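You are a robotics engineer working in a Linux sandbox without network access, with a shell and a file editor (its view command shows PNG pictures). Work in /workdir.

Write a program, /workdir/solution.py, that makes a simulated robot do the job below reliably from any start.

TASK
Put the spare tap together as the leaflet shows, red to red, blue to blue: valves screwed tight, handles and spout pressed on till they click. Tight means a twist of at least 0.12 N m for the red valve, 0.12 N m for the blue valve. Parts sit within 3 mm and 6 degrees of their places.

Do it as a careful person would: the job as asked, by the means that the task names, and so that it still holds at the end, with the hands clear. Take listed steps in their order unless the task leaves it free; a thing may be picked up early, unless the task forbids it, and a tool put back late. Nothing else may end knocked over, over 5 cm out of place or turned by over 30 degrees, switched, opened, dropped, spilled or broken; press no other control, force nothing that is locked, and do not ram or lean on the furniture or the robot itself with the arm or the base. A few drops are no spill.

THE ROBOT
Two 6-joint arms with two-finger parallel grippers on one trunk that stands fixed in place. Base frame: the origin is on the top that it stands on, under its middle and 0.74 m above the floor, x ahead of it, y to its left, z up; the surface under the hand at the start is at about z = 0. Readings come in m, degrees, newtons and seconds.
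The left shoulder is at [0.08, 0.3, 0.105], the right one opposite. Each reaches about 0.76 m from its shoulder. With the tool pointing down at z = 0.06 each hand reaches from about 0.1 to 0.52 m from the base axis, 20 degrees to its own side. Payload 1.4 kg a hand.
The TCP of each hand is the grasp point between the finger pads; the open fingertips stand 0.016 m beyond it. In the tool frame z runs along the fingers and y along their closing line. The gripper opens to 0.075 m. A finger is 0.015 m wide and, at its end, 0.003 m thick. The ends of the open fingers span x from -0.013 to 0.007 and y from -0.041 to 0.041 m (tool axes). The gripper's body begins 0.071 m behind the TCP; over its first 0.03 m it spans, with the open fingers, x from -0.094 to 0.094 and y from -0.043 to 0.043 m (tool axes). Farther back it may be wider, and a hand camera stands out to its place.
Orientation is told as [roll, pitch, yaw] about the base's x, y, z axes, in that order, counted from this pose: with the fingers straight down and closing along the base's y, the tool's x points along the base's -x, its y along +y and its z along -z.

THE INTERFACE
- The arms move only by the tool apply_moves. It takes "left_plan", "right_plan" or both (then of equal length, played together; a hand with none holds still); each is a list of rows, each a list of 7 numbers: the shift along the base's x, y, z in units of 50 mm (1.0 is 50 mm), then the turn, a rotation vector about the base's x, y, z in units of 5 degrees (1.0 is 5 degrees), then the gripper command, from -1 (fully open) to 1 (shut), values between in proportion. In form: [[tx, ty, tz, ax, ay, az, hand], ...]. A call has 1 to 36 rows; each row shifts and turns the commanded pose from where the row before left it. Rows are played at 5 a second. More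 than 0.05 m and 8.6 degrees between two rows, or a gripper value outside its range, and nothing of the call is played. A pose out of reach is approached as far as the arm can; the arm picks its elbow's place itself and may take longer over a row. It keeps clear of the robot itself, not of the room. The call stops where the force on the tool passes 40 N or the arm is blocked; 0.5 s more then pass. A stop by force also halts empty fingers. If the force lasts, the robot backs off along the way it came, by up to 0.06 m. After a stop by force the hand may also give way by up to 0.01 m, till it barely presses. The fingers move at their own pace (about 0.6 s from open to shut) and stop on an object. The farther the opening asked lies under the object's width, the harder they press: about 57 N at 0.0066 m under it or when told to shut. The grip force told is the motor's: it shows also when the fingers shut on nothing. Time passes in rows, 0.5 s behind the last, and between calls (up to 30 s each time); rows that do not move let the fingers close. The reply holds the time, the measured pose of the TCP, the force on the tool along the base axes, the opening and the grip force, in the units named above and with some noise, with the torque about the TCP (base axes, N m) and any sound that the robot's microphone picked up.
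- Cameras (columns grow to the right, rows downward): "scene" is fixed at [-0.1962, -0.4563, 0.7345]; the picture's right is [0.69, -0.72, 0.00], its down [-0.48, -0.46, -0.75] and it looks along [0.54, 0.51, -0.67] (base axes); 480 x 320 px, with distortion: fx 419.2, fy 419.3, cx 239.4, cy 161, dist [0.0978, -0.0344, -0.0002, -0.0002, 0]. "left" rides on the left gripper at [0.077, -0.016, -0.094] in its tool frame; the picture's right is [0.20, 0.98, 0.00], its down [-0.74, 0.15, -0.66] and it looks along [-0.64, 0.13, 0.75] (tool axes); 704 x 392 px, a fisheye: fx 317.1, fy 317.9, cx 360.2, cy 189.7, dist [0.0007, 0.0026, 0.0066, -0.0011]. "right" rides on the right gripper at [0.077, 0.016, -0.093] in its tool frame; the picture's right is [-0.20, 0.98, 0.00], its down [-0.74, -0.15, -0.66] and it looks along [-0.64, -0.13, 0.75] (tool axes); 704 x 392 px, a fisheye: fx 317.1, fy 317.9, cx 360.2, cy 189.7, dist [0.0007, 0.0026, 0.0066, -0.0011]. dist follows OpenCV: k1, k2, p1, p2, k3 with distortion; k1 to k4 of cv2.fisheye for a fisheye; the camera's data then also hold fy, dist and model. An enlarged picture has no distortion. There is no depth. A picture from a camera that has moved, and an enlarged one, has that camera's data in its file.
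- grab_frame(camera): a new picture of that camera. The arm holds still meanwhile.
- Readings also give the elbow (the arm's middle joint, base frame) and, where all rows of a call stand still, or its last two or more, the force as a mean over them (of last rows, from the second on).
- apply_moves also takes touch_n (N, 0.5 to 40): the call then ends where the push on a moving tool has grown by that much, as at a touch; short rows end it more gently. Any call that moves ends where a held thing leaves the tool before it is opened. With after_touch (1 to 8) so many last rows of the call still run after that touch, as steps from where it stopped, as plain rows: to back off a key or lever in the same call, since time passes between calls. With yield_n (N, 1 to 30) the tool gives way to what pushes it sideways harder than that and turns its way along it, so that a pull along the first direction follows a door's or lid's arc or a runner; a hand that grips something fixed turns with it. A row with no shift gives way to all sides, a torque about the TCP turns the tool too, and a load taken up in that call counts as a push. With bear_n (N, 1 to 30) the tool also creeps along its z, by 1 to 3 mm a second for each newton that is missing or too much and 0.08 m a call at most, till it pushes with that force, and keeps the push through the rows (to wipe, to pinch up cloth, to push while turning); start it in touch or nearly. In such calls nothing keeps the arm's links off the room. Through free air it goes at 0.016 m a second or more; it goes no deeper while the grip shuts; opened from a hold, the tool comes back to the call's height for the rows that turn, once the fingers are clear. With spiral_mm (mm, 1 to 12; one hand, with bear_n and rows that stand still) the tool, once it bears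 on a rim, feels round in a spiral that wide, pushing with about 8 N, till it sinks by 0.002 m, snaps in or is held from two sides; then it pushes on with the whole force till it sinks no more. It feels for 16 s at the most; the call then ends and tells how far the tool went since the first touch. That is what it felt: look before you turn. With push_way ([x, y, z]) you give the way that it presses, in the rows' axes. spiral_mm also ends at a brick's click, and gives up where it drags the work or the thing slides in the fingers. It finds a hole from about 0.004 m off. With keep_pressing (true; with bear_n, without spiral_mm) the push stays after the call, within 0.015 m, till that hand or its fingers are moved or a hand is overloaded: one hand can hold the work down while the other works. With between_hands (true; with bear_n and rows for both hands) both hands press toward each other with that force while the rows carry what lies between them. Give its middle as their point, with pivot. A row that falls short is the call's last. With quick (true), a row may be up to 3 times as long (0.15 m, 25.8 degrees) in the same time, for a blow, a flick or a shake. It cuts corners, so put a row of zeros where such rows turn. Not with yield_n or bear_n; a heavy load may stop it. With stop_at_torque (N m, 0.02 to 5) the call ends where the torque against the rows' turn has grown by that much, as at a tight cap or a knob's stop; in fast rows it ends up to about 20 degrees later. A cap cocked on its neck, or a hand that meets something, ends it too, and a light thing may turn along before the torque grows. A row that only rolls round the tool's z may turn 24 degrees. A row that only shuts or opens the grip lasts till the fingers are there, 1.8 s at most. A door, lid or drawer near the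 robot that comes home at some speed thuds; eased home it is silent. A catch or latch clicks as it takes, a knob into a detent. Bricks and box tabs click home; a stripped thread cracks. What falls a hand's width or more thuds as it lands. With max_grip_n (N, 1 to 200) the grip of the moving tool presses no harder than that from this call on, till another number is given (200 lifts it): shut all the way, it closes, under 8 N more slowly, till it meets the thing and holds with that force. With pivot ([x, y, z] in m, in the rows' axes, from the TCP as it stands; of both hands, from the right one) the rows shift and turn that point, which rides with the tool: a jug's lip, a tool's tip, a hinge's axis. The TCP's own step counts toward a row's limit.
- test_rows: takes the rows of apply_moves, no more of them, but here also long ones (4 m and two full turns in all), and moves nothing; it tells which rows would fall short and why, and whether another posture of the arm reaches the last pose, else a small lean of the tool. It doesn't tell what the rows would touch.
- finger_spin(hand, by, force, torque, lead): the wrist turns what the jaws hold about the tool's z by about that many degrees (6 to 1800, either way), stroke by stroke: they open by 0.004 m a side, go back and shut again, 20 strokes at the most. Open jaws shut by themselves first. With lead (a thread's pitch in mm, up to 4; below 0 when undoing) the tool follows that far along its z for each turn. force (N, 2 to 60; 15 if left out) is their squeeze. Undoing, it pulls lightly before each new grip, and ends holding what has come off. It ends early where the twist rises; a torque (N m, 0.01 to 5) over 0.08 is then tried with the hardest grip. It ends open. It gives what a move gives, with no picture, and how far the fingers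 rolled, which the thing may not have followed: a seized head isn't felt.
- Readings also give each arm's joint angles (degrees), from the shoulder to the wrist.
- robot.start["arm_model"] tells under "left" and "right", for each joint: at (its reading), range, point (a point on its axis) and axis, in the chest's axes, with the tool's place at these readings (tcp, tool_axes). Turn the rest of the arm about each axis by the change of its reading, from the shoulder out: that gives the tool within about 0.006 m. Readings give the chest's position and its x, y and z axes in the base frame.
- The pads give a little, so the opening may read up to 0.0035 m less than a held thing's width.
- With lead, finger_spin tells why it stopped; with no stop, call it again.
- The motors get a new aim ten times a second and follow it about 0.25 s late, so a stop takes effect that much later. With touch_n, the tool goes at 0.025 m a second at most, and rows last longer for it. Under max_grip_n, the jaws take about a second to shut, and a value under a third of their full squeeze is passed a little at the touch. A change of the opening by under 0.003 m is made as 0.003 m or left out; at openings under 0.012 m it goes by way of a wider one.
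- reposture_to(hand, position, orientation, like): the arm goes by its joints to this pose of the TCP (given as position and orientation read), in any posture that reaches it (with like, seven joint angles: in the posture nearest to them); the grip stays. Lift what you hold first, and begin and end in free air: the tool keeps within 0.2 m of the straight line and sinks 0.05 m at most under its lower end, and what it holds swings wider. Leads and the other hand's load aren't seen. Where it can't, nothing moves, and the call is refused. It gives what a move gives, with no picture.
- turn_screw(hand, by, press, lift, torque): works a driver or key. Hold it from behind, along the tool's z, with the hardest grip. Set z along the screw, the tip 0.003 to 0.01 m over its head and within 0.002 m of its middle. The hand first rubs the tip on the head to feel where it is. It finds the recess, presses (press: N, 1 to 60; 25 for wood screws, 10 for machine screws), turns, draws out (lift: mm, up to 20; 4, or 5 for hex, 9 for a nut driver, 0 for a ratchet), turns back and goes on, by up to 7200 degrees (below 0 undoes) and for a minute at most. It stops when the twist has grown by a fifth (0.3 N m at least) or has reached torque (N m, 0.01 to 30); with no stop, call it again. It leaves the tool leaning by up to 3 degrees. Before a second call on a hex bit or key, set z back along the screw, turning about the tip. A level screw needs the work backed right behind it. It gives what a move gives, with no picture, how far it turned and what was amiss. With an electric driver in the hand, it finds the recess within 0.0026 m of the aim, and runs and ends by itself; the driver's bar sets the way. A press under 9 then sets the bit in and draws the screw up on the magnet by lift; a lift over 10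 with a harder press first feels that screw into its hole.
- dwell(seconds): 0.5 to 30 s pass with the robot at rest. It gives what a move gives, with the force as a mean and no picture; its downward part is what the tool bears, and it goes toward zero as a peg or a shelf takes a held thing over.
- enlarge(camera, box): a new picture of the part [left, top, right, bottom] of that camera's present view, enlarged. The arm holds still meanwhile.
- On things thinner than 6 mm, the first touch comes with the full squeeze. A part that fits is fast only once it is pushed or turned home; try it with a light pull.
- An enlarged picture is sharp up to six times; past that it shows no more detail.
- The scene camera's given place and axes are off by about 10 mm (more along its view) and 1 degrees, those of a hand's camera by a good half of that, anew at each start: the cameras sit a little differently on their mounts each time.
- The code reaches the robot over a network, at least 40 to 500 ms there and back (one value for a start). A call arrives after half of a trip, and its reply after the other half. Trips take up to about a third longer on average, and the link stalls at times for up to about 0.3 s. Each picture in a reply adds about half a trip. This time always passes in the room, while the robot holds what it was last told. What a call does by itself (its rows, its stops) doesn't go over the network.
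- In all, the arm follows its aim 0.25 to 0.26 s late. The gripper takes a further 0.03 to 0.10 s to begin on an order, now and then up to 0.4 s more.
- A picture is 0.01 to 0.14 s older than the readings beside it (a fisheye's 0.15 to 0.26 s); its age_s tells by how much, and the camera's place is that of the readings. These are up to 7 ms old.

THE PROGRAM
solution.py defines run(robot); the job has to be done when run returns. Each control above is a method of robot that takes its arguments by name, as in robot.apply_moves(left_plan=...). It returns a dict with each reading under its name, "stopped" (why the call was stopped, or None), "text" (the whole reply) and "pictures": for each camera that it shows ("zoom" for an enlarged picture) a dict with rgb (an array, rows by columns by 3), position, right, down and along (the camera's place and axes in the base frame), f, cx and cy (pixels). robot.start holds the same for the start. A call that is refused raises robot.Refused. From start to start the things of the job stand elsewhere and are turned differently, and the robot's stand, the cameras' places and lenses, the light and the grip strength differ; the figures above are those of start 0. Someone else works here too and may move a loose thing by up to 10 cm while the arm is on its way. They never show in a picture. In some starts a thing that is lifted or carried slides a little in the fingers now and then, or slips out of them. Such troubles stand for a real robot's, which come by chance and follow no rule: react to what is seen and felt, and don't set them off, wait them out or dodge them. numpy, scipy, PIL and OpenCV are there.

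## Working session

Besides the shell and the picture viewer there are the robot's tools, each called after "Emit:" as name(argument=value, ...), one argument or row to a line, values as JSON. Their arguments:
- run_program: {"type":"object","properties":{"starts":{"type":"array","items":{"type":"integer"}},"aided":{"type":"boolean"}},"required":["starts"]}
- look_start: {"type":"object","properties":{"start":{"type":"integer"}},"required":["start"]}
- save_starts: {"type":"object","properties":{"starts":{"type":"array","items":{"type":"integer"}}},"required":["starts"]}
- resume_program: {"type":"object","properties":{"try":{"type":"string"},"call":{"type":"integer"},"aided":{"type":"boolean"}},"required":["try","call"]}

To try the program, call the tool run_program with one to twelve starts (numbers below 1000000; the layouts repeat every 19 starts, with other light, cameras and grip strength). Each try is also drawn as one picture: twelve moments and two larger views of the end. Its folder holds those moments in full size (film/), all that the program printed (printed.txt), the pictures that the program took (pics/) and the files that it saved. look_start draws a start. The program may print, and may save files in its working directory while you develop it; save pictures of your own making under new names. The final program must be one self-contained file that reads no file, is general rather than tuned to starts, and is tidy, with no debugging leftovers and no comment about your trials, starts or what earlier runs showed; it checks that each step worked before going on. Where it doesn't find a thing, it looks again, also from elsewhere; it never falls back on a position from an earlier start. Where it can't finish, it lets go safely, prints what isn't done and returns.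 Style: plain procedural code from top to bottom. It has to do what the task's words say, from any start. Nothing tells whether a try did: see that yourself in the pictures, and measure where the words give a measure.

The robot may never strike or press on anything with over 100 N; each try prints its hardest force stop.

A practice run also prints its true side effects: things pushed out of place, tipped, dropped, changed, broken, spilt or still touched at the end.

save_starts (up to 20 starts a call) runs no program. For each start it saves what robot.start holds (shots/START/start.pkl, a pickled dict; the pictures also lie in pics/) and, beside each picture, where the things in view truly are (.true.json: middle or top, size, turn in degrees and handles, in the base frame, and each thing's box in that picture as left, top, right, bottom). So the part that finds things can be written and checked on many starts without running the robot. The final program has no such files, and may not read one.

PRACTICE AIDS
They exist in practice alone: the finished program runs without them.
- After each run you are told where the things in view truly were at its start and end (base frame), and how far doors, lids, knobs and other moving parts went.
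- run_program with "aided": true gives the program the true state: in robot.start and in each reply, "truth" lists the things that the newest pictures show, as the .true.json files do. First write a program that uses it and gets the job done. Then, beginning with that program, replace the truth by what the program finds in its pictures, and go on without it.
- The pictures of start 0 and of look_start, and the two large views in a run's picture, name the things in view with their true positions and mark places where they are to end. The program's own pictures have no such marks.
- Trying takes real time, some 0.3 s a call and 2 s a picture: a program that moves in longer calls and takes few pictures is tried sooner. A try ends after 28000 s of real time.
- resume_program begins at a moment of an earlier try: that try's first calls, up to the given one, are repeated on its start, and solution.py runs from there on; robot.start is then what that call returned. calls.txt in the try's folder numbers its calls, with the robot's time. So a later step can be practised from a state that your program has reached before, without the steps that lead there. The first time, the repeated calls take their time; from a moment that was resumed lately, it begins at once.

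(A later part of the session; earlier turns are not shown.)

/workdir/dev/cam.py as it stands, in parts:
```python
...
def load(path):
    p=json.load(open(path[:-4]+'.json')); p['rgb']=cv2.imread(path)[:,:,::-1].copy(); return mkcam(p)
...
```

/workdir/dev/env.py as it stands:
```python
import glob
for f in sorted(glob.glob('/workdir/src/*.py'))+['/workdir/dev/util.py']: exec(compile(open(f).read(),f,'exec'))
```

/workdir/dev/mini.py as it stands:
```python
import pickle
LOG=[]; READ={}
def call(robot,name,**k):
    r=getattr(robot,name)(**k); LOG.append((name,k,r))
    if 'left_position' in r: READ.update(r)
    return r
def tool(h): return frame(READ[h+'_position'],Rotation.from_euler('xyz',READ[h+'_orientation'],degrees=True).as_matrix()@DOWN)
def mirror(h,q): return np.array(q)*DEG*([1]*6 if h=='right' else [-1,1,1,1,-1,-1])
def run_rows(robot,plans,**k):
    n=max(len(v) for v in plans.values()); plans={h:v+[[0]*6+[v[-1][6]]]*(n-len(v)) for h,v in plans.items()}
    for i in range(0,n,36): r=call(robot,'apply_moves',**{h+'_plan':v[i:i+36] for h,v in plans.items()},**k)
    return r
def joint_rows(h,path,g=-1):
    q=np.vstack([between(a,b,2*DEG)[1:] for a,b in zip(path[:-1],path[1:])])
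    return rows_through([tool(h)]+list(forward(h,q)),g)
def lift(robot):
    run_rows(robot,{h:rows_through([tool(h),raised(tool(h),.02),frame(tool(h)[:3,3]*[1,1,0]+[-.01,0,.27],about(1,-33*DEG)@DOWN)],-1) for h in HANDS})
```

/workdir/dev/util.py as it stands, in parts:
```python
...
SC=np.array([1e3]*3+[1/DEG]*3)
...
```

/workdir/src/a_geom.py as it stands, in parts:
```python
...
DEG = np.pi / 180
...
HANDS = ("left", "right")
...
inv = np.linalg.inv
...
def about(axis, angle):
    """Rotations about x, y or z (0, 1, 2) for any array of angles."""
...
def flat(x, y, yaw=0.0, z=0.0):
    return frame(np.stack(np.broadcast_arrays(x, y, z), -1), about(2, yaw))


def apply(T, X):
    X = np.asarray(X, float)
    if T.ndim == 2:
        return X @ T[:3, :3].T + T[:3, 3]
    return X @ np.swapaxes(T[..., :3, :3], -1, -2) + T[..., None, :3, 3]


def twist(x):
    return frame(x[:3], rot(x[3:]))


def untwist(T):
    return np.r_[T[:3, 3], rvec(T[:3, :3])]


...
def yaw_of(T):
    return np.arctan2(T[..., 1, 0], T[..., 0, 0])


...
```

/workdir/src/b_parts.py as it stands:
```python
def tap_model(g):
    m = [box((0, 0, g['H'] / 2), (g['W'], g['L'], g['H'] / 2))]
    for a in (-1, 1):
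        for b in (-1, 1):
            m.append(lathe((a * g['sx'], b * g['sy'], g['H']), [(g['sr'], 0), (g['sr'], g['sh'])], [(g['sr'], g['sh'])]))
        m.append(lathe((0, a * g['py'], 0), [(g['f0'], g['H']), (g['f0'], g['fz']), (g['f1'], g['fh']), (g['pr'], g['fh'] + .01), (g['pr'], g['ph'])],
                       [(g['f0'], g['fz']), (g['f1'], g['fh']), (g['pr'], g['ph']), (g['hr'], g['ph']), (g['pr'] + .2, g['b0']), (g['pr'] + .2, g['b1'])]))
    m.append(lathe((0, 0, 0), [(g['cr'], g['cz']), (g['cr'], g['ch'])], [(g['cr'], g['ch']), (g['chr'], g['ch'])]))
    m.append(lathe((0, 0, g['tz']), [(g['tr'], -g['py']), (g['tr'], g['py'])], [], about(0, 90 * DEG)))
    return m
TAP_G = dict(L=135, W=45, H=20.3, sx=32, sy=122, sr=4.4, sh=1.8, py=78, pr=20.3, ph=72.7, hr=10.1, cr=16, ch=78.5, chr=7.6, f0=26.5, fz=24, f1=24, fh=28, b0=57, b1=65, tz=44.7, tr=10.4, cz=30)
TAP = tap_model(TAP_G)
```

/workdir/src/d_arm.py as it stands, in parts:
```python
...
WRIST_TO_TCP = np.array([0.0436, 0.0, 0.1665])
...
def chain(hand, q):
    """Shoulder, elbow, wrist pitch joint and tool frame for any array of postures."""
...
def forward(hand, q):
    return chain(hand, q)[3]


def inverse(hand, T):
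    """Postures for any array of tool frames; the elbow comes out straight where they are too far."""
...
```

View /workdir/v/a.png

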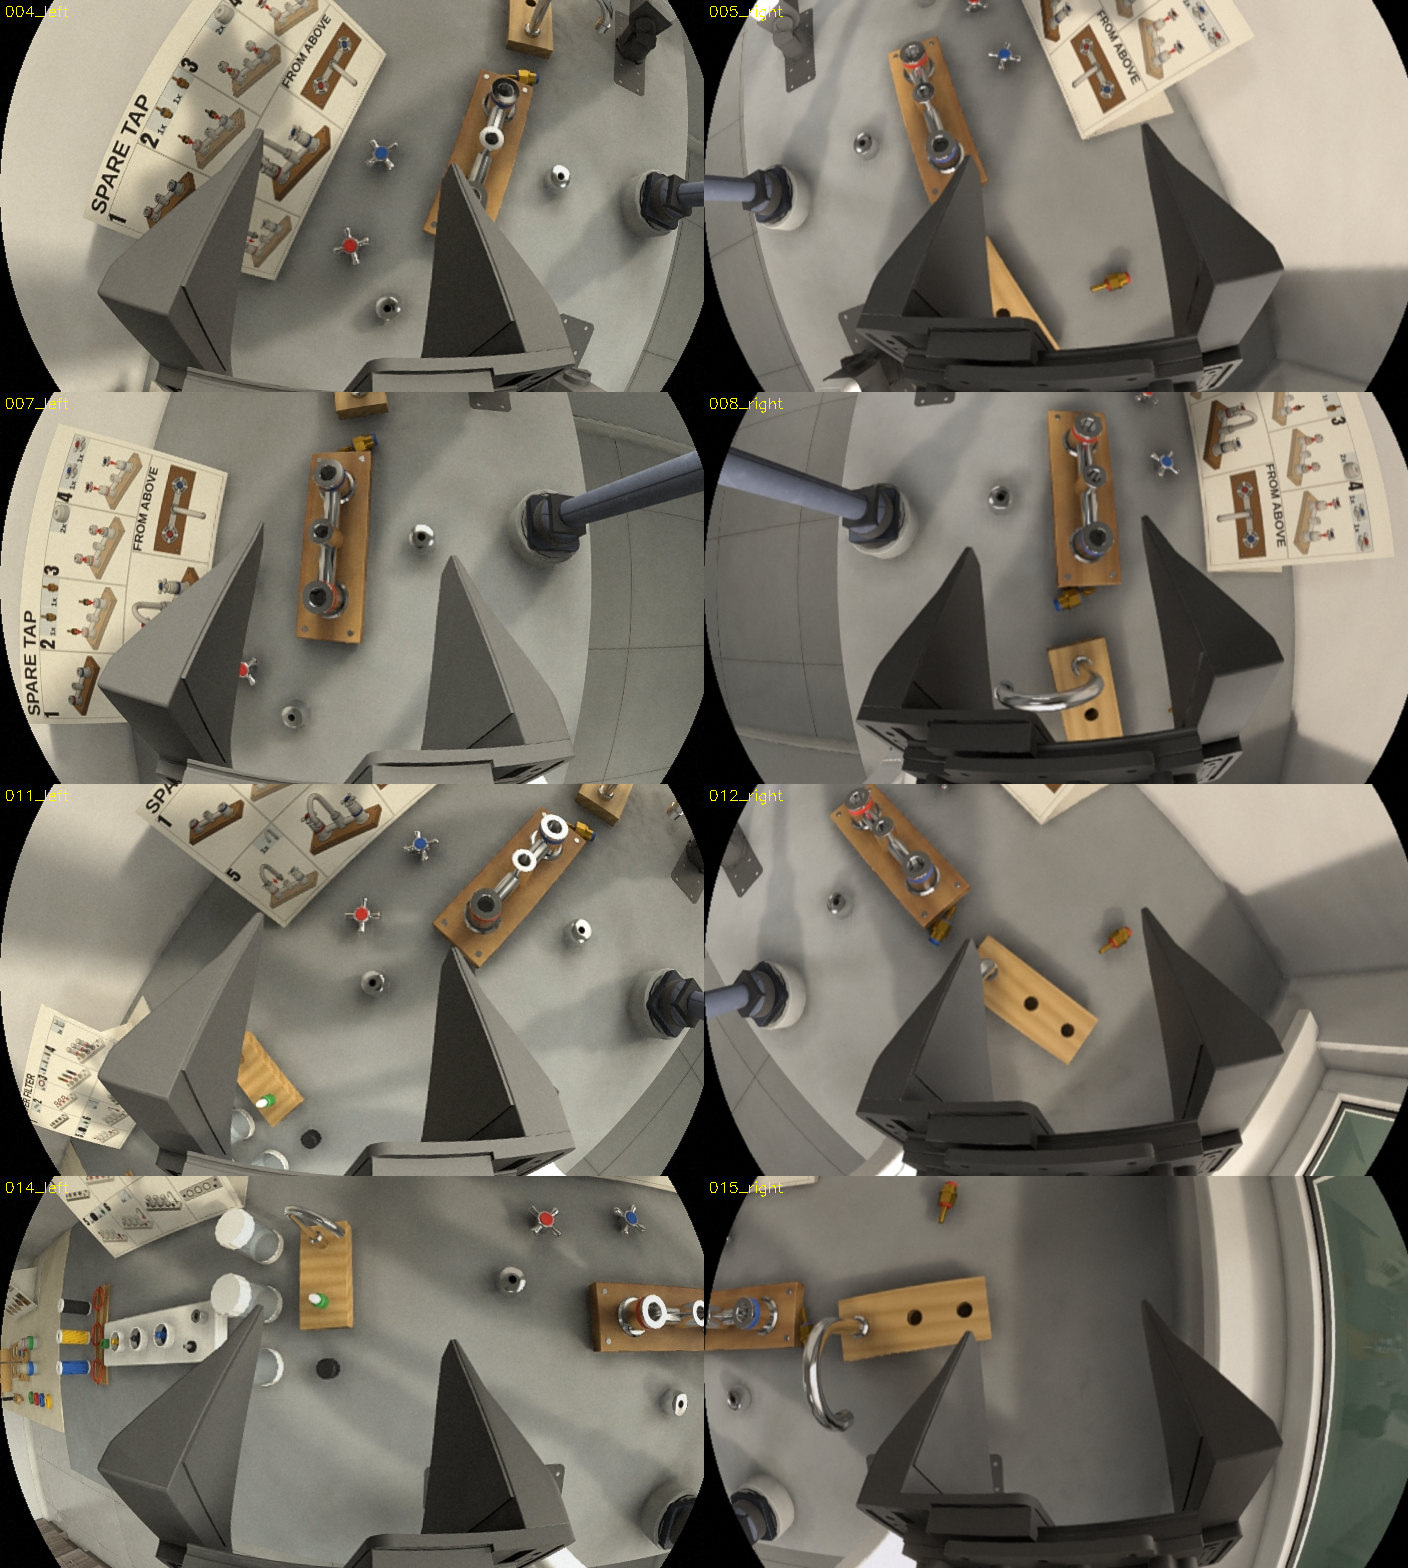

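```bash
cd /workdir; sed -i 's/^TAP_G = .*/TAP_G = dict(L=135, W=45, H=21.5, sx=32, sy=122.2, sr=4.37, sh=1.77, py=78, pr=20.0, ph=74.0, hr=10.1, cr=16, ch=80.0, chr=7.54, f0=27, fz=24.7, f1=23.9, fh=29.3, b0=59.7, b1=68.5, tz=45.1, tr=9.8, cz=30)/' src/b_parts.py
cat > dev/t10.py <<'E'
exec(open('dev/env.py').read())
from scipy.optimize import least_squares
D=pickle.load(open('v/calib.pkl','rb'))
def grav(h,q):
    s,e,w,T=chain(h,q); out=np.array([np.cos(q[0]),np.sin(q[0]),0]); side=np.array([-out[1],out[0],0])
    j5=T[:3,3]-T[:3,:3]@WRIST_TO_TCP
    m=[((s+e)/2,1.2),((e+w)/2,1.0),((w+j5)/2,.45),(apply(T,[-.03,0,-.11]),1.0)]
    def tq(p,ax,ms): return sum(np.cross(c-p,[0,0,-9.8*k])@ax for c,k in ms)
    ax5=(about(2,q[0])@about(1,q[1]+q[2]+q[3]-np.pi))[:,0]
    return np.array([0,tq(s,side,m),tq(e,side,m[1:]),tq(w,side,m[2:]),tq(j5,ax5,m[3:]),tq(j5,T[:3,2],m[3:])])
def lastdir(hist):
    s=np.zeros(6)
    for a,b in zip(hist[:-1],hist[1:]):
        d=b-a; s=np.where(np.abs(d)>.5*DEG,np.sign(d),s)
    return s
for st in ['10','t5','t7','t8']:
  for h in HANDS:
    W=[d for d in D[st,h] if d['q']>.58]
    for d in W: d['qq']=inverse(h,d['tool']); d['g']=grav(h,d['qq']); d['s']=lastdir(d['hist']); d['L']=np.linalg.cholesky(inv(inv(d['H']*.3)+np.diag([.0005**2]*3+[(.1*DEG)**2]*3))).T
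    t0=W[-1]['tap']
    for name,use in [('off',[1,0,0,0,0]),('off+g',[1,1,0,0,0]),('off+g+bl',[1,1,1,0,0]),('off+g+gsign',[1,1,0,1,0]),('all',[1,1,1,1,1])]:
        def res(x,raw=False):
            tap=flat(t0[0,3]+x[0],t0[1,3]+x[1],yaw_of(t0)+x[2]); r=[]; e=[]
            for d in W:
                q=d['qq']+x[3:9]+use[1]*x[9:15]*d['g']+use[2]*x[15:21]*d['s']+use[3]*x[21:27]*np.tanh(d['g']/.05)
                E=forward(h,q)@twist(use[4]*x[27:33])@inv(d['M'])@inv(d['tool'])   # read->true
                v=untwist(inv(d['tap'])@inv(E)@tap); r.append(d['L']@v); e.append(v)
            if raw: return np.array(e)
            return np.r_[np.concatenate(r),x/np.r_[1,1,1,[3*DEG]*6,[2*DEG]*6,[1*DEG]*6,[1*DEG]*6,[.003]*3,[.5*DEG]*3]]
        s=least_squares(res,np.zeros(33),loss='soft_l1',f_scale=2); e=res(s.x,True)*SC; x=s.x/DEG
        print(st,h,len(W),name.ljust(12),'cost %.0f'%s.cost,'rms',np.sqrt((e**2).mean(0)).round(1),'off',x[3:9].round(1),*(['g',x[9:15].round(2)] if use[1] else []),*(['bl',x[15:21].round(2)] if use[2] else []),*(['gs',x[21:27].round(2)] if use[3] else []),*(['m',(s.x[27:]*SC).round(1)] if use[4] else []))
E
python3 dev/t10.py
```

```text
10 left 15 off          cost 605 rms [7.4 5.7 2.7 0.5 0.7 0.5] off [-0.   0.5  3.4 -1.5 -0.6 -2.3]
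10 left 15 off+g        cost 431 rms [4.2 5.  3.  0.6 1.  0.5] off [-0.   0.8 11.2 -2.1 -0.7 -1.8] g [ 0.   -0.06 -1.59  2.31 -1.5   3.3 ]
10 left 15 off+g+bl     cost 377 rms [4.4 4.2 2.3 0.7 1.  0.5] off [-0.   1.8  7.5 -2.8 -0.7 -1.6] g [ 0.   -0.2  -0.88  2.2  -2.29  1.9 ] bl [-0.31  0.16  0.1   0.62  0.03  0.27]
10 left 15 off+g+gsign  cost 424 rms [4.2 5.  3.4 0.5 0.8 0.5] off [-0.   0.4 10.2 -2.1 -0.7 -1.8] g [ 0.   -0.06 -1.54  2.71 -1.92  2.3 ] gs [-0.    0.44  0.6  -0.15  0.11  0.09]
10 left 15 all          cost 72 rms [0.6 1.  1.  0.3 0.4 0.3] off [-0.  -0.1  0.2  0.7 -1.1 -1.3] g [ 0.   -0.12  0.27  0.39 -1.5   0.75] bl [-0.24  0.2  -0.08  0.05 -0.19  0.03] gs [-0.    0.5   0.02  0.09  0.17 -0.27] m [-6.6  4.7 10.4 -0.8  0.2 -0.1]
10 right 12 off          cost 121 rms [2.3 1.2 2.2 1.1 1.2 0.3] off [-0.   1.  -0.5  2.4  1.6 -1.3]
10 right 12 off+g        cost 94 rms [1.5 1.1 1.5 0.9 1.2 0.3] off [-0.  -0.1 -1.6  2.6  1.7 -1. ] g [0.   0.09 0.25 0.23 1.44 2.19]
10 right 12 off+g+bl     cost 81 rms [1.4 1.1 2.  0.9 1.  0.3] off [-0.  -0.1 -1.2  2.6  1.3 -0.9] g [-0.    0.09  0.15  0.2   0.69  3.46] bl [-0.02 -0.01  0.11 -0.06 -0.19  0.1 ]
10 right 12 off+g+gsign  cost 92 rms [1.6 1.1 1.5 0.9 1.1 0.3] off [-0.  -0.  -1.5  2.4  1.6 -0.9] g [-0.    0.08  0.27  0.19  0.84  1.24] gs [-0.   -0.01 -0.17  0.25  0.15  0.18]
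10 right 12 all          cost 51 rms [1.2 1.6 1.6 0.9 0.9 0.3] off [-0.  -1.   0.3  1.4  1.2 -0.8] g [ 0.    0.13  0.17 -0.06  0.24  3.58] bl [ 0.03  0.05  0.16  0.03 -0.1   0.01] gs [ 0.   -0.13  0.04  0.15  0.03  0.03] m [ 2.7  1.1 -2.   0.5 -0.3 -0. ]
t5 left 15 off          cost 176 rms [2.  1.4 1.1 0.3 0.9 0.2] off [ 0.   0.4 -0.2 -0.4 -1.   0.2]
t5 left 15 off+g        cost 158 rms [2.1 1.2 1.3 0.3 0.8 0.2] off [ 0.  -0.3 -1.1 -0.7 -1.   0.3] g [ 0.    0.08  0.23  0.65 -0.18  1.68]
t5 left 15 off+g+bl     cost 147 rms [1.9 1.2 1.5 0.3 0.8 0.2] off [ 0.  -0.6 -1.5 -0.6 -1.   0.3] g [0.   0.1  0.35 0.56 0.07 1.49] bl [ 0.05  0.04  0.01  0.08 -0.09  0.08]
t5 left 15 off+g+gsign  cost 141 rms [2.2 1.1 1.8 0.4 0.7 0.1] off [ 0.  -0.6 -1.1 -0.5 -1.   0.2] g [ 0.    0.07  0.24  0.69 -1.43  0.82] gs [ 0.    0.37 -0.12 -0.16  0.49  0.17]
t5 left 15 all          cost 61 rms [0.8 0.5 1.6 0.3 0.6 0.2] off [ 0.  -1.1 -0.4 -1.1 -0.9  0. ] g [-0.    0.12  0.24  0.26  0.3   0.58] bl [-0.05 -0.04  0.04  0.01 -0.07  0.04] gs [-0.    0.27 -0.05 -0.03  0.16  0.09] m [ 1.3  0.5 -1.8 -0.5  0.1 -0. ]
t5 right 15 off          cost 203 rms [1.5 2.1 2.3 0.5 0.8 0.3] off [ 0.   0.4 -0.6  0.5 -0.6  0.7]
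t5 right 15 off+g        cost 181 rms [1.3 2.3 3.8 0.5 0.6 0.3] off [ 0.  -1.3  0.9  0.  -0.9  0.9] g [ 0.    0.16 -0.11  0.42 -0.09 -0.58]
t5 right 15 off+g+bl     cost 159 rms [1.3 2.2 2.8 0.5 0.5 0.2] off [ 0.  -0.8 -1.1 -0.1 -1.1  1.1] g [ 0.    0.14  0.19  0.45 -0.22 -2.12] bl [-0.13  0.05  0.01  0.23 -0.12 -0.09]
t5 right 15 off+g+gsign  cost 173 rms [1.3 2.3 3.6 0.4 0.7 0.3] off [ 0.  -1.2  0.8 -0.2 -1.   1. ] g [ 0.    0.17 -0.08  0.37 -0.92 -0.47] gs [-0.   -0.33  0.09  0.21  0.25  0.01]
t5 right 15 all          cost 65 rms [0.8 0.7 1.3 0.3 0.5 0.2] off [ 0.  -0.4 -1.4 -0.2 -0.6  0.8] g [-0.    0.11  0.32  0.14 -0.04 -0.42] bl [-0.04  0.01  0.03  0.04 -0.02 -0.12] gs [ 0.   -0.04 -0.15 -0.11  0.16 -0.35] m [-0.5 -0.2 -2.1  0.7  0.3  0. ]
t7 left 12 off          cost 229 rms [1.5 2.2 2.4 0.5 1.6 0.3] off [ 0.   1.1  0.5  3.7  0.7 -0. ]
t7 left 12 off+g        cost 207 rms [1.7 2.4 2.7 0.6 1.2 0.3] off [ 0.   0.  -0.5  3.5  1.2 -0.2] g [ 0.    0.13  0.21  0.06 -1.09 -0.28]
t7 left 12 off+g+bl     cost 138 rms [1.5 1.2 2.8 0.6 0.9 0.3] off [ 0.  -0.8 -0.3  3.1  1.2 -0.2] g [ 0.    0.2   0.28  0.41 -1.09  0.98] bl [ 0.04 -0.33 -0.22  0.11 -0.3  -0.11]
t7 left 12 off+g+gsign  cost 200 rms [1.3 2.3 2.6 0.5 1.2 0.3] off [ 0.   0.  -0.5  2.   1.2 -0.3] g [-0.    0.17  0.29 -0.16 -2.   -0.92] gs [ 0.   -0.55 -0.05  1.49  0.26  0.06]
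t7 left 12 all          cost 106 rms [1.  0.9 1.9 0.6 0.9 0.3] off [ 0.  -0.7 -1.5  2.2  1.  -0.1] g [-0.    0.22  0.57  0.05 -0.77  0.46] bl [ 0.09 -0.32 -0.16  0.08 -0.2  -0.12] gs [ 0.   -0.56 -0.16  1.06  0.19 -0.03] m [ 1.  -0.5  1.  -0.6 -0.   0. ]
t7 right 12 off          cost 149 rms [2.  1.5 1.8 0.4 0.6 0.5] off [0.  0.1 0.2 1.2 0.8 1.6]
t7 right 12 off+g        cost 130 rms [1.9 1.3 1.9 0.4 0.5 0.5] off [ 0.  -0.9 -0.1  1.2  0.7  1.8] g [-0.    0.17  0.12  0.2   0.14  2.38]
t7 right 12 off+g+bl     cost 70 rms [1.3 0.9 1.  0.3 0.6 0.3] off [ 0.  -0.1 -1.   1.   0.6  1.9] g [-0.    0.08  0.22  0.39 -0.09  0.77] bl [-0.24 -0.3  -0.3  -0.17 -0.19 -0.28]
t7 right 12 off+g+gsign  cost 111 rms [1.3 1.  1.9 0.4 0.5 0.4] off [ 0.  -0.7 -0.2  0.9  0.7  1.8] g [-0.    0.17  0.18 -0.   -1.62  0.46] gs [ 0.   -0.39 -0.03  0.16  0.62  0.2 ]
t7 right 12 all          cost 53 rms [1.  0.9 1.  0.3 0.5 0.2] off [ 0.  -0.6  0.6  0.3  0.7  1.8] g [ 0.    0.08 -0.01  0.5  -1.11 -0.16] bl [-0.16 -0.36 -0.33 -0.18 -0.16 -0.25] gs [-0.    0.52  0.06  0.09  0.27  0.12] m [ 1.1  0.  -2.4  0.2 -0.1  0. ]
t8 left 15 off          cost 214 rms [2.6 1.9 2.4 0.6 0.6 0.4] off [-0.  -0.1  0.2 -1.8  0.7 -1.5]
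t8 left 15 off+g        cost 173 rms [1.7 2.2 1.3 0.6 0.5 0.4] off [-0.   0.6 -1.8 -2.1  1.  -1.7] g [ 0.   -0.01  0.22  1.03 -0.66 -0.11]
t8 left 15 off+g+bl     cost 151 rms [1.8 1.9 1.4 0.6 0.5 0.3] off [-0.   0.7 -1.9 -2.2  0.9 -1.8] g [-0.   -0.03  0.28  0.78 -0.55 -1.96] bl [-0.1   0.02 -0.02  0.   -0.21 -0.21]
t8 left 15 off+g+gsign  cost 164 rms [1.5 2.1 1.1 0.6 0.5 0.4] off [-0.   0.5 -1.7 -2.1  0.7 -1.6] g [-0.    0.    0.25  1.22  1.45 -0.95] gs [ 0.   -0.08 -0.18 -0.22 -0.61  0.03]
t8 left 15 all          cost 97 rms [1.3 1.4 1.1 0.5 0.3 0.2] off [-0.  -0.5 -1.2 -2.8  0.6 -1.6] g [-0.    0.04  0.37  0.16  2.41  0.01] bl [-0.06 -0.1  -0.12  0.03 -0.03 -0.12] gs [ 0.    0.17 -0.13  0.23 -0.75 -0.17] m [ 0.8 -0.9 -2.6 -0.7 -0.  -0. ]
t8 right 15 off          cost 98 rms [1.7 1.  1.1 0.3 0.4 0.2] off [ 0.   0.  -0.  -0.4  0.3 -0.6]
t8 right 15 off+g        cost 89 rms [1.5 1.1 1.  0.3 0.4 0.2] off [ 0.  -0.4 -0.5 -0.4  0.3 -0.6] g [0.   0.13 0.1  0.07 0.14 0.89]
t8 right 15 off+g+bl     cost 83 rms [1.4 1.  0.9 0.3 0.4 0.2] off [ 0.  -0.3 -0.2 -0.4  0.3 -0.6] g [0.   0.1  0.04 0.16 0.07 0.41] bl [ 0.01 -0.02 -0.05 -0.08 -0.08 -0.07]
t8 right 15 off+g+gsign  cost 85 rms [1.5 1.  0.9 0.3 0.4 0.2] off [ 0.  -0.3 -0.4 -0.3  0.3 -0.5] g [ 0.    0.08  0.09  0.24  0.33 -1.63] gs [ 0.    0.1  -0.05 -0.17 -0.06  0.25]
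t8 right 15 all          cost 55 rms [0.9 0.8 0.6 0.3 0.4 0.2] off [ 0.  -0.4  0.6 -1.   0.1 -0.5] g [-0.    0.08 -0.04  0.67  0.61  0.3 ] bl [-0.06 -0.03 -0.05 -0.06 -0.05  0.02] gs [-0.    0.16  0.06  0.01 -0.15  0.07] m [ 0.9  1.9 -1.4  0.1  0.1 -0.1]
```

```bash
cd /workdir
cat > dev/run_survey.py <<'E'
def run(robot):
    READ.update(robot.start); LOG.append(('start',{},robot.start))
    lift(robot)
    for q in [[-5,-14,90,72,45,105],[22,-30,100,80,35,110],[-20,-35,98,82,35,108],[-58,-38,103,82,24,111]]:
        run_rows(robot,{h:joint_rows(h,[inverse(h,tool(h)),mirror(h,q)]) for h in HANDS})
        for h in HANDS: call(robot,'grab_frame',camera=h)
    call(robot,'grab_frame',camera='scene')
    pickle.dump(LOG,open('log.pkl','wb'))
E
cat src/*.py dev/mini.py dev/run_survey.py > solution.py; python3 -c "import solution"
```

```text
(no output)
```

Emit:
run_program(
  starts=[1,2,6,9,11,12,13,14,15,16,17,18],
  aided=true,
)

```text
start 1: the program ran to its end; ended at 12 s after 14 calls; force stops 0; side effects: none; picture: runs/010_start1/film.png
truly, at the start (base frame, m): valve shroud middle [0.142, 0.243, 0.014], turned -32.0 degrees; valve shroud middle [0.229, 0.424, 0.014], turned 11.0 degrees; red valve middle [0.389, -0.229, 0.013], turned 84.0 degrees; red cross handle middle [0.071, 0.148, 0.014], turned -144.0 degrees; blue valve middle [0.228, -0.217, 0.011], turned -5.0 degrees; blue cross handle middle [0.3, 0.31, 0.014], turned -42.0 degrees; swan spout middle [0.234, -0.157, 0.089], turned -88.0 degrees; valve holder middle [0.293, -0.225, 0.014], turned -84.0 degrees; filter spout middle [0.337, 0.498, 0.085], turned -30.0 degrees; spout holder middle [0.31, 0.53, 0.013], turned -90.0 degrees; hose connector middle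 [0.27, 0.53, 0.036], turned -90.0 degrees; tap leaflet middle [0.539, 0.025, 0.133], turned -90.0 degrees; flow knob middle [0.18, 0.53, 0.011], turned -90.0 degrees; filter housing middle [0.375, 0.635, 0.051], turned -90.0 degrees; filter housing middle [0.28, 0.635, 0.051], turned -90.0 degrees; filter housing middle [0.185, 0.635, 0.051], turned -90.0 degrees
truly, at the end (base frame, m): valve shroud middle [0.142, 0.243, 0.014], turned -32.0 degrees; valve shroud middle [0.229, 0.424, 0.014], turned 11.0 degrees; red valve middle [0.389, -0.229, 0.013], turned 84.0 degrees; red cross handle middle [0.071, 0.148, 0.014], turned -144.0 degrees; blue valve middle [0.228, -0.217, 0.011], turned -5.0 degrees; blue cross handle middle [0.3, 0.31, 0.014], turned -42.0 degrees; swan spout middle [0.234, -0.157, 0.089], turned -88.0 degrees; filter spout middle [0.337, 0.498, 0.085], turned -30.0 degrees; hose connector middle [0.27, 0.53, 0.036], turned -90.0 degrees; spout holder middle [0.31, 0.53, 0.013], turned -90.0 degrees; flow knob middle [0.18, 0.53, 0.011], turned -90.0 degrees; valve holder middle [0.293, -0.225, 0.014], turned -84.0 degrees; filter housing middle [0.28, 0.635, 0.051], turned -90.0 degrees; filter housing middle [0.185, 0.635, 0.051], turned -90.0 degrees; filter housing middle [0.375, 0.635, 0.051], turned -90.0 degrees

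start 2: the program ran to its end; ended at 13 s after 14 calls; force stops 0; side effects: none; picture: runs/010_start2/film.png
truly, at the start (base frame, m): valve shroud middle [0.375, 0.337, 0.014], turned -39.0 degrees; valve shroud middle [0.325, 0.504, 0.014], turned 102.0 degrees; red valve middle [0.414, 0.195, 0.013], turned 89.0 degrees; red cross handle middle [0.415, 0.526, 0.014], turned 137.0 degrees; blue valve middle [0.224, 0.302, 0.011], turned 145.0 degrees; blue cross handle middle [0.109, 0.44, 0.014], turned -137.0 degrees; swan spout middle [0.267, 0.066, 0.089], turned -82.0 degrees; flow knob middle [0.23, 0.78, 0.011], turned -90.0 degrees; hose connector middle [0.32, 0.78, 0.036], turned -90.0 degrees; filter spout middle [0.387, 0.748, 0.085], turned -30.0 degrees; valve holder middle [0.333, 0.005, 0.014], turned -78.0 degrees; spout holder middle [0.36, 0.78, 0.013], turned -90.0 degrees; filter housing middle [0.235, 0.885, 0.051], turned -90.0 degrees; filter housing middle [0.33, 0.885, 0.051], turned -90.0 degrees; filter housing middle [0.425, 0.885, 0.051], turned -90.0 degrees
truly, at the end (base frame, m): valve shroud middle [0.375, 0.337, 0.014], turned -39.0 degrees; valve shroud middle [0.325, 0.504, 0.014], turned 102.0 degrees; red valve middle [0.414, 0.195, 0.013], turned 89.0 degrees; red cross handle middle [0.415, 0.526, 0.014], turned 137.0 degrees; blue valve middle [0.224, 0.302, 0.011], turned 145.0 degrees; blue cross handle middle [0.109, 0.44, 0.014], turned -137.0 degrees; swan spout middle [0.267, 0.066, 0.089], turned -82.0 degrees

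start 6: the program ran to its end; ended at 12 s after 14 calls; force stops 0; side effects: none; picture: runs/010_start6/film.png
truly, at the start (base frame, m): valve shroud middle [0.263, 0.348, 0.014], turned -27.0 degrees; valve shroud middle [0.11, 0.446, 0.014], turned 125.0 degrees; red valve middle [0.16, -0.214, 0.013], turned 73.0 degrees; red cross handle middle [0.343, 0.241, 0.014], turned 26.0 degrees; blue valve middle [0.399, -0.21, 0.013], turned 164.0 degrees; blue cross handle middle [0.353, 0.114, 0.014], turned 30.0 degrees; swan spout middle [0.175, -0.112, 0.089], turned -101.0 degrees; valve holder middle [0.217, -0.191, 0.014], turned -97.0 degrees; tap leaflet middle [0.564, 0.097, 0.133], turned -90.0 degrees; filter spout middle [0.337, 0.598, 0.085], turned -30.0 degrees; spout holder middle [0.31, 0.63, 0.013], turned -90.0 degrees; hose connector middle [0.27, 0.63, 0.036], turned -90.0 degrees; flow knob middle [0.18, 0.63, 0.011], turned -90.0 degrees; filter housing middle [0.375, 0.735, 0.051], turned -90.0 degrees
truly, at the end (base frame, m): valve shroud middle [0.263, 0.348, 0.014], turned -27.0 degrees; valve shroud middle [0.11, 0.446, 0.014], turned 125.0 degrees; red valve middle [0.16, -0.214, 0.013], turned 73.0 degrees; red cross handle middle [0.343, 0.241, 0.014], turned 26.0 degrees; blue valve middle [0.399, -0.21, 0.013], turned 164.0 degrees; blue cross handle middle [0.353, 0.114, 0.014], turned 30.0 degrees; swan spout middle [0.175, -0.112, 0.089], turned -101.0 degrees; filter spout middle [0.337, 0.598, 0.085], turned -30.0 degrees; hose connector middle [0.27, 0.63, 0.036], turned -90.0 degrees; valve holder middle [0.217, -0.191, 0.014], turned -97.0 degrees; spout holder middle [0.31, 0.63, 0.013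], turned -90.0 degrees; flow knob middle [0.18, 0.63, 0.011], turned -90.0 degrees; filter housing middle [0.28, 0.735, 0.051], turned -90.0 degrees; filter housing middle [0.185, 0.735, 0.051], turned -90.0 degrees; filter housing middle [0.375, 0.735, 0.051], turned -90.0 degrees

start 9: the program ran to its end; ended at 13 s after 14 calls; force stops 0; side effects: none; picture: runs/010_start9/film.png
truly, at the start (base frame, m): valve shroud middle [0.127, 0.172, 0.014], turned -59.0 degrees; valve shroud middle [0.24, 0.461, 0.014], turned -158.0 degrees; red valve middle [0.399, 0.042, 0.013], turned 109.0 degrees; red cross handle middle [0.37, 0.281, 0.014], turned -6.0 degrees; blue valve middle [0.339, -0.241, 0.013], turned 152.0 degrees; blue cross handle middle [0.364, 0.174, 0.014], turned 99.0 degrees; swan spout middle [0.148, -0.049, 0.089], turned -65.0 degrees; tap leaflet middle [0.548, 0.18, 0.133], turned -90.0 degrees; valve holder middle [0.228, -0.088, 0.014], turned -61.0 degrees; filter spout middle [0.337, 0.648, 0.085], turned -30.0 degrees; spout holder middle [0.31, 0.68, 0.013], turned -90.0 degrees
truly, at the end (base frame, m): valve shroud middle [0.127, 0.172, 0.014], turned -59.0 degrees; valve shroud middle [0.24, 0.461, 0.014], turned -158.0 degrees; red valve middle [0.399, 0.042, 0.013], turned 109.0 degrees; red cross handle middle [0.37, 0.281, 0.014], turned -6.0 degrees; blue valve middle [0.339, -0.241, 0.013], turned 152.0 degrees; blue cross handle middle [0.364, 0.174, 0.014], turned 99.0 degrees; swan spout middle [0.148, -0.049, 0.089], turned -65.0 degrees; filter spout middle [0.337, 0.648, 0.085], turned -30.0 degrees; hose connector middle [0.27, 0.68, 0.036], turned -90.0 degrees; spout holder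 middle [0.31, 0.68, 0.013], turned -90.0 degrees; tap leaflet middle [0.548, 0.18, 0.133], turned -90.0 degrees; valve holder middle [0.228, -0.088, 0.014], turned -61.0 degrees

start 11: the program ran to its end; ended at 13 s after 14 calls; force stops 0; side effects: none; picture: runs/010_start11/film.png
truly, at the start (base frame, m): valve shroud middle [0.467, 0.36, 0.014], turned -2.0 degrees; valve shroud middle [0.147, 0.29, 0.014], turned 104.0 degrees; red valve middle [0.453, -0.039, 0.013], turned 111.0 degrees; red cross handle middle [0.406, 0.21, 0.014], turned -48.0 degrees; blue valve middle [0.34, -0.335, 0.011], turned -62.0 degrees; blue cross handle middle [0.273, 0.279, 0.014], turned -108.0 degrees; swan spout middle [0.274, -0.099, 0.089], turned -99.0 degrees; valve holder middle [0.319, -0.176, 0.014], turned -95.0 degrees; filter spout middle [0.387, 0.548, 0.085], turned -30.0 degrees; tap leaflet middle [0.608, 0.092, 0.133], turned -87.0 degrees; spout holder middle [0.36, 0.58, 0.013], turned -90.0 degrees; hose connector middle [0.32, 0.58, 0.036], turned -90.0 degrees; filter housing middle [0.425, 0.685, 0.051], turned -90.0 degrees; filter housing middle [0.33, 0.685, 0.051], turned -90.0 degrees; filter housing middle [0.235, 0.685, 0.051], turned -90.0 degrees
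truly, at the end (base frame, m): valve shroud middle [0.467, 0.36, 0.014], turned -2.0 degrees; valve shroud middle [0.147, 0.29, 0.014], turned 104.0 degrees; red valve middle [0.453, -0.039, 0.013], turned 111.0 degrees; red cross handle middle [0.406, 0.21, 0.014], turned -48.0 degrees; blue valve middle [0.34, -0.335, 0.011], turned -62.0 degrees; blue cross handle middle [0.273, 0.279, 0.014], turned -108.0 degrees; swan spout middle [0.274, -0.099, 0.089], turned -99.0 degrees; filter spout middle [0.387, 0.548, 0.085], turned -30.0 degrees; hose connector middle [0.32, 0.58, 0.036], turned -90.0 degrees; flow knob middle [0.23, 0.58, 0.011], turned -90.0 degrees; spout holder middle [0.36, 0.58, 0.013], turned -90.0 degrees; valve holder middle [0.319, -0.176, 0.014], turned -95.0 degrees; filter housing middle [0.235, 0.685, 0.051], turned -90.0 degrees; filter housing middle [0.33, 0.685, 0.051], turned -90.0 degrees; filter housing middle [0.425, 0.685, 0.051], turned -90.0 degrees

start 12: the program ran to its end; ended at 12 s after 14 calls; force stops 0; side effects: none; picture: runs/010_start12/film.png
truly, at the start (base frame, m): valve shroud middle [0.185, 0.18, 0.014], turned -124.0 degrees; valve shroud middle [0.238, 0.391, 0.014], turned -12.0 degrees; red valve middle [0.292, -0.236, 0.013], turned -96.0 degrees; red cross handle middle [0.359, 0.479, 0.014], turned 2.0 degrees; blue valve middle [0.383, 0.052, 0.011], turned -180.0 degrees; blue cross handle middle [0.365, 0.394, 0.014], turned 92.0 degrees; swan spout middle [0.321, -0.053, 0.089], turned -90.0 degrees; valve holder middle [0.377, -0.123, 0.014], turned -86.0 degrees; flow knob middle [0.23, 0.68, 0.011], turned -90.0 degrees; hose connector middle [0.32, 0.68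, 0.036], turned -90.0 degrees; spout holder middle [0.36, 0.68, 0.013], turned -90.0 degrees; filter housing middle [0.235, 0.785, 0.051], turned -90.0 degrees; filter housing middle [0.33, 0.785, 0.051], turned -90.0 degrees; filter housing middle [0.425, 0.785, 0.051], turned -90.0 degrees
truly, at the end (base frame, m): valve shroud middle [0.185, 0.18, 0.014], turned -124.0 degrees; valve shroud middle [0.238, 0.391, 0.014], turned -12.0 degrees; red valve middle [0.292, -0.236, 0.013], turned -96.0 degrees; red cross handle middle [0.359, 0.479, 0.014], turned 2.0 degrees; blue valve middle [0.383, 0.052, 0.011], turned -180.0 degrees; blue cross handle middle [0.365, 0.394, 0.014], turned 92.0 degrees; swan spout middle [0.321, -0.053, 0.089], turned -90.0 degrees; filter spout middle [0.387, 0.648, 0.085], turned -30.0 degrees; hose connector middle [0.32, 0.68, 0.036], turned -90.0 degrees; flow knob middle [0.23, 0.68, 0.011], turned -90.0 degrees; spout holder middle [0.36, 0.68, 0.013], turned -90.0 degrees; valve holder middle [0.377, -0.123, 0.014], turned -86.0 degrees

start 13: the program ran to its end; ended at 13 s after 14 calls; force stops 0; side effects: none; picture: runs/010_start13/film.png
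truly, at the start (base frame, m): valve shroud middle [0.135, 0.088, 0.014], turned 45.0 degrees; valve shroud middle [0.278, 0.11, 0.014], turned 142.0 degrees; red valve middle [0.455, -0.172, 0.013], turned 112.0 degrees; red cross handle middle [0.366, -0.062, 0.014], turned -132.0 degrees; blue valve middle [0.403, -0.278, 0.011], turned -63.0 degrees; blue cross handle middle [0.397, 0.172, 0.014], turned 97.0 degrees; swan spout middle [0.25, -0.368, 0.089], turned -124.0 degrees; filter spout middle [0.384, 0.35, 0.086], turned -32.0 degrees; hose connector middle [0.32, 0.38, 0.036], turned -90.0 degrees; spout holder middle [0.36, 0.38, 0.013], turned -90.0 degrees; filter housing middle [0.425, 0.485, 0.051], turned -90.0 degrees; filter housing middle [0.33, 0.485, 0.051], turned -90.0 degrees; flow knob middle [0.23, 0.38, 0.011], turned -90.0 degrees; tap leaflet middle [0.609, -0.187, 0.133], turned -89.0 degrees; valve holder middle [0.257, -0.457, 0.014], turned -120.0 degrees; filter housing middle [0.235, 0.485, 0.051], turned -90.0 degrees
truly, at the end (base frame, m): valve shroud middle [0.135, 0.088, 0.014], turned 45.0 degrees; valve shroud middle [0.278, 0.11, 0.014], turned 142.0 degrees; red valve middle [0.455, -0.172, 0.013], turned 112.0 degrees; red cross handle middle [0.366, -0.062, 0.014], turned -132.0 degrees; blue valve middle [0.403, -0.278, 0.011], turned -63.0 degrees; blue cross handle middle [0.397, 0.172, 0.014], turned 97.0 degrees; swan spout middle [0.25, -0.368, 0.089], turned -124.0 degrees; filter housing middle [0.235, 0.485, 0.051], turned -90.0 degrees; filter spout middle [0.384, 0.35, 0.086], turned -32.0 degrees; valve holder middle [0.257, -0.457, 0.014], turned -120.0 degrees; filter housing middle [0.33, 0.485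, 0.051], turned -90.0 degrees; hose connector middle [0.32, 0.38, 0.036], turned -90.0 degrees; filter housing middle [0.425, 0.485, 0.051], turned -90.0 degrees; spout holder middle [0.36, 0.38, 0.013], turned -90.0 degrees

start 14: the program ran to its end; ended at 13 s after 14 calls; force stops 0; side effects: none; picture: runs/010_start14/film.png
truly, at the start (base frame, m): valve shroud middle [0.189, 0.146, 0.014], turned 34.0 degrees; valve shroud middle [0.216, 0.492, 0.014], turned 92.0 degrees; red valve middle [0.405, -0.178, 0.013], turned 175.0 degrees; red cross handle middle [0.421, 0.254, 0.014], turned 89.0 degrees; blue valve middle [0.406, -0.034, 0.012], turned -159.0 degrees; blue cross handle middle [0.191, 0.404, 0.014], turned 14.0 degrees; swan spout middle [0.292, -0.014, 0.089], turned -78.0 degrees; valve holder middle [0.362, -0.071, 0.014], turned -74.0 degrees; tap leaflet middle [0.59, 0.086, 0.133], turned -89.0 degrees; filter spout middle [0.387, 0.648, 0.085], turned -30.0 degrees; hose connector middle [0.32, 0.68, 0.036], turned -90.0 degrees; spout holder middle [0.36, 0.68, 0.013], turned -90.0 degrees; flow knob middle [0.23, 0.68, 0.011], turned -90.0 degrees
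truly, at the end (base frame, m): valve shroud middle [0.189, 0.146, 0.014], turned 34.0 degrees; valve shroud middle [0.216, 0.492, 0.014], turned 92.0 degrees; red valve middle [0.405, -0.178, 0.013], turned 175.0 degrees; red cross handle middle [0.421, 0.254, 0.014], turned 89.0 degrees; blue valve middle [0.406, -0.034, 0.012], turned -159.0 degrees; blue cross handle middle [0.191, 0.404, 0.014], turned 14.0 degrees; swan spout middle [0.292, -0.014, 0.089], turned -78.0 degrees; filter spout middle [0.387, 0.648, 0.085], turned -30.0 degrees; hose connector middle [0.32, 0.68, 0.036], turned -90.0 degrees; flow knob middle [0.23, 0.68, 0.011], turned -90.0 degrees; spout holder middle [0.36, 0.68, 0.013], turned -90.0 degrees

start 15: the program ran to its end; ended at 16 s after 14 calls; force stops 0; side effects: none; picture: runs/010_start15/film.png
truly, at the start (base frame, m): valve shroud middle [0.362, 0.208, 0.014], turned -123.0 degrees; valve shroud middle [0.132, 0.523, 0.014], turned 50.0 degrees; red valve middle [0.384, -0.004, 0.013], turned -114.0 degrees; blue valve middle [0.299, 0.006, 0.013], turned -175.0 degrees; blue cross handle middle [0.122, 0.169, 0.014], turned 129.0 degrees; swan spout middle [0.255, -0.092, 0.089], turned -119.0 degrees; tap leaflet middle [0.531, 0.195, 0.133], turned -90.0 degrees; valve holder middle [0.271, -0.18, 0.014], turned -115.0 degrees; filter spout middle [0.337, 0.598, 0.085], turned -30.0 degrees; spout holder middle [0.31, 0.63, 0.013], turned -90.0 degrees; hose connector middle [0.27, 0.63, 0.036], turned -90.0 degrees; flow knob middle [0.18, 0.63, 0.011], turned -90.0 degrees; filter housing middle [0.375, 0.735, 0.051], turned -90.0 degrees
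truly, at the end (base frame, m): valve shroud middle [0.362, 0.208, 0.014], turned -123.0 degrees; valve shroud middle [0.132, 0.523, 0.014], turned 50.0 degrees; red valve middle [0.384, -0.004, 0.013], turned -114.0 degrees; red cross handle middle [0.158, 0.401, 0.014], turned -57.0 degrees; blue valve middle [0.299, 0.006, 0.013], turned -175.0 degrees; blue cross handle middle [0.122, 0.169, 0.014], turned 129.0 degrees; swan spout middle [0.255, -0.092, 0.089], turned -119.0 degrees; filter spout middle [0.337, 0.598, 0.085], turned -30.0 degrees; hose connector middle [0.27, 0.63, 0.036], turned -90.0 degrees; valve holder middle [0.271, -0.18, 0.014], turned -115.0 degrees; spout holder middle [0.31, 0.63, 0.013], turned -90.0 degrees; flow knob middle [0.18, 0.63, 0.011], turned -90.0 degrees; tap leaflet middle [0.531, 0.195, 0.133], turned -90.0 degrees; filter housing middle [0.28, 0.735, 0.051], turned -90.0 degrees; filter housing middle [0.185, 0.735, 0.051], turned -90.0 degrees; filter housing middle [0.375, 0.735, 0.051], turned -90.0 degrees

start 16: the program ran to its end; ended at 14 s after 14 calls; force stops 0; side effects: none; picture: runs/010_start16/film.png
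truly, at the start (base frame, m): valve shroud middle [0.261, 0.433, 0.014], turned -162.0 degrees; valve shroud middle [0.446, 0.483, 0.014], turned -99.0 degrees; red valve middle [0.211, 0.087, 0.013], turned 51.0 degrees; red cross handle middle [0.427, 0.187, 0.014], turned -24.0 degrees; blue valve middle [0.445, -0.107, 0.011], turned 177.0 degrees; blue cross handle middle [0.238, 0.336, 0.014], turned -71.0 degrees; swan spout middle [0.3, -0.09, 0.089], turned -106.0 degrees; flow knob middle [0.23, 0.63, 0.011], turned -90.0 degrees; valve holder middle [0.335, -0.173, 0.014], turned -102.0 degrees; filter spout middle [0.387, 0.598, 0.085], turned -30.0 degrees; spout holder middle [0.36, 0.63, 0.013], turned -90.0 degrees; filter housing middle [0.235, 0.735, 0.051], turned -90.0 degrees; filter housing middle [0.33, 0.735, 0.051], turned -90.0 degrees; filter housing middle [0.425, 0.735, 0.051], turned -90.0 degrees
truly, at the end (base frame, m): valve shroud middle [0.261, 0.433, 0.014], turned -162.0 degrees; valve shroud middle [0.446, 0.483, 0.014], turned -99.0 degrees; red valve middle [0.211, 0.087, 0.013], turned 51.0 degrees; red cross handle middle [0.427, 0.187, 0.014], turned -24.0 degrees; blue valve middle [0.445, -0.107, 0.011], turned 177.0 degrees; blue cross handle middle [0.238, 0.336, 0.014], turned -71.0 degrees; swan spout middle [0.3, -0.09, 0.089], turned -106.0 degrees; filter spout middle [0.387, 0.598, 0.085], turned -30.0 degrees; hose connector middle [0.32, 0.63, 0.036], turned -90.0 degrees; flow knob middle [0.23, 0.63, 0.011], turned -90.0 degrees; valve holder middle [0.335, -0.173, 0.014], turned -102.0 degrees; spout holder middle [0.36, 0.63, 0.013], turned -90.0 degrees; filter housing middle [0.235, 0.735, 0.051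], turned -90.0 degrees; filter housing middle [0.33, 0.735, 0.051], turned -90.0 degrees

start 17: the program ran to its end; ended at 17 s after 14 calls; force stops 0; side effects: none; picture: runs/010_start17/film.png
truly, at the start (base frame, m): valve shroud middle [0.336, 0.085, 0.014], turned 82.0 degrees; valve shroud middle [0.324, 0.331, 0.014], turned -171.0 degrees; red valve middle [0.365, 0.013, 0.013], turned 32.0 degrees; red cross handle middle [0.357, 0.203, 0.014], turned 115.0 degrees; blue valve middle [0.254, -0.231, 0.011], turned -17.0 degrees; blue cross handle middle [0.214, 0.295, 0.014], turned 154.0 degrees; swan spout middle [0.31, -0.071, 0.089], turned -89.0 degrees; valve holder middle [0.367, -0.14, 0.014], turned -85.0 degrees; filter spout middle [0.337, 0.548, 0.085], turned -30.0 degrees; tap leaflet middle [0.553, 0.059, 0.133], turned -89.0 degrees; spout holder middle [0.31, 0.58, 0.013], turned -90.0 degrees; hose connector middle [0.27, 0.58, 0.036], turned -90.0 degrees; flow knob middle [0.18, 0.58, 0.011], turned -90.0 degrees; filter housing middle [0.375, 0.685, 0.051], turned -90.0 degrees; filter housing middle [0.28, 0.685, 0.051], turned -90.0 degrees; filter housing middle [0.185, 0.685, 0.051], turned -90.0 degrees
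truly, at the end (base frame, m): valve shroud middle [0.336, 0.085, 0.014], turned 82.0 degrees; valve shroud middle [0.324, 0.331, 0.014], turned -171.0 degrees; red valve middle [0.365, 0.013, 0.013], turned 32.0 degrees; red cross handle middle [0.357, 0.203, 0.014], turned 115.0 degrees; blue valve middle [0.254, -0.231, 0.011], turned -17.0 degrees; blue cross handle middle [0.214, 0.295, 0.014], turned 154.0 degrees; swan spout middle [0.31, -0.071, 0.089], turned -89.0 degrees; filter spout middle [0.337, 0.548, 0.085], turned -30.0 degrees; hose connector middle [0.27, 0.58, 0.036], turned -90.0 degrees; flow knob middle [0.18, 0.58, 0.011], turned -90.0 degrees; spout holder middle [0.31, 0.58, 0.013], turned -90.0 degrees; filter housing middle [0.185, 0.685, 0.051], turned -90.0 degrees; filter housing middle [0.28, 0.685, 0.051], turned -90.0 degrees; filter housing middle [0.375, 0.685, 0.051], turned -90.0 degrees; valve holder middle [0.367, -0.14, 0.014], turned -85.0 degrees

start 18: the program ran to its end; ended at 14 s after 14 calls; force stops 0; side effects: none; picture: runs/010_start18/film.png
truly, at the start (base frame, m): valve shroud middle [0.212, 0.147, 0.014], turned 160.0 degrees; valve shroud middle [0.459, 0.337, 0.014], turned -51.0 degrees; red valve middle [0.474, -0.215, 0.013], turned -9.0 degrees; red cross handle middle [0.395, 0.083, 0.014], turned 74.0 degrees; blue cross handle middle [0.11, 0.011, 0.014], turned 101.0 degrees; swan spout middle [0.223, -0.197, 0.089], turned -95.0 degrees; valve holder middle [0.274, -0.271, 0.014], turned -91.0 degrees; filter spout middle [0.387, 0.448, 0.085], turned -30.0 degrees; spout holder middle [0.36, 0.48, 0.013], turned -90.0 degrees; hose connector middle [0.32,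 0.48, 0.036], turned -90.0 degrees; flow knob middle [0.23, 0.48, 0.011], turned -90.0 degrees; filter housing middle [0.425, 0.585, 0.051], turned -90.0 degrees; filter housing middle [0.33, 0.585, 0.051], turned -90.0 degrees; filter housing middle [0.235, 0.585, 0.051], turned -90.0 degrees; tap leaflet middle [0.609, -0.039, 0.133], turned -90.0 degrees
truly, at the end (base frame, m): valve shroud middle [0.212, 0.147, 0.014], turned 160.0 degrees; valve shroud middle [0.459, 0.337, 0.014], turned -51.0 degrees; red valve middle [0.474, -0.215, 0.013], turned -9.0 degrees; red cross handle middle [0.395, 0.083, 0.014], turned 74.0 degrees; blue valve middle [0.446, -0.429, 0.011], turned -157.0 degrees; blue cross handle middle [0.11, 0.011, 0.014], turned 101.0 degrees; swan spout middle [0.223, -0.197, 0.089], turned -95.0 degrees; filter spout middle [0.387, 0.448, 0.085], turned -30.0 degrees; hose connector middle [0.32, 0.48, 0.036], turned -90.0 degrees; flow knob middle [0.23, 0.48, 0.011], turned -90.0 degrees; filter housing middle [0.235, 0.585, 0.051], turned -90.0 degrees; filter housing middle [0.33, 0.585, 0.051], turned -90.0 degrees; spout holder middle [0.36, 0.48, 0.013], turned -90.0 degrees; valve holder middle [0.274, -0.271, 0.014], turned -91.0 degrees; filter housing middle [0.425, 0.585, 0.051], turned -90.0 degrees
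```

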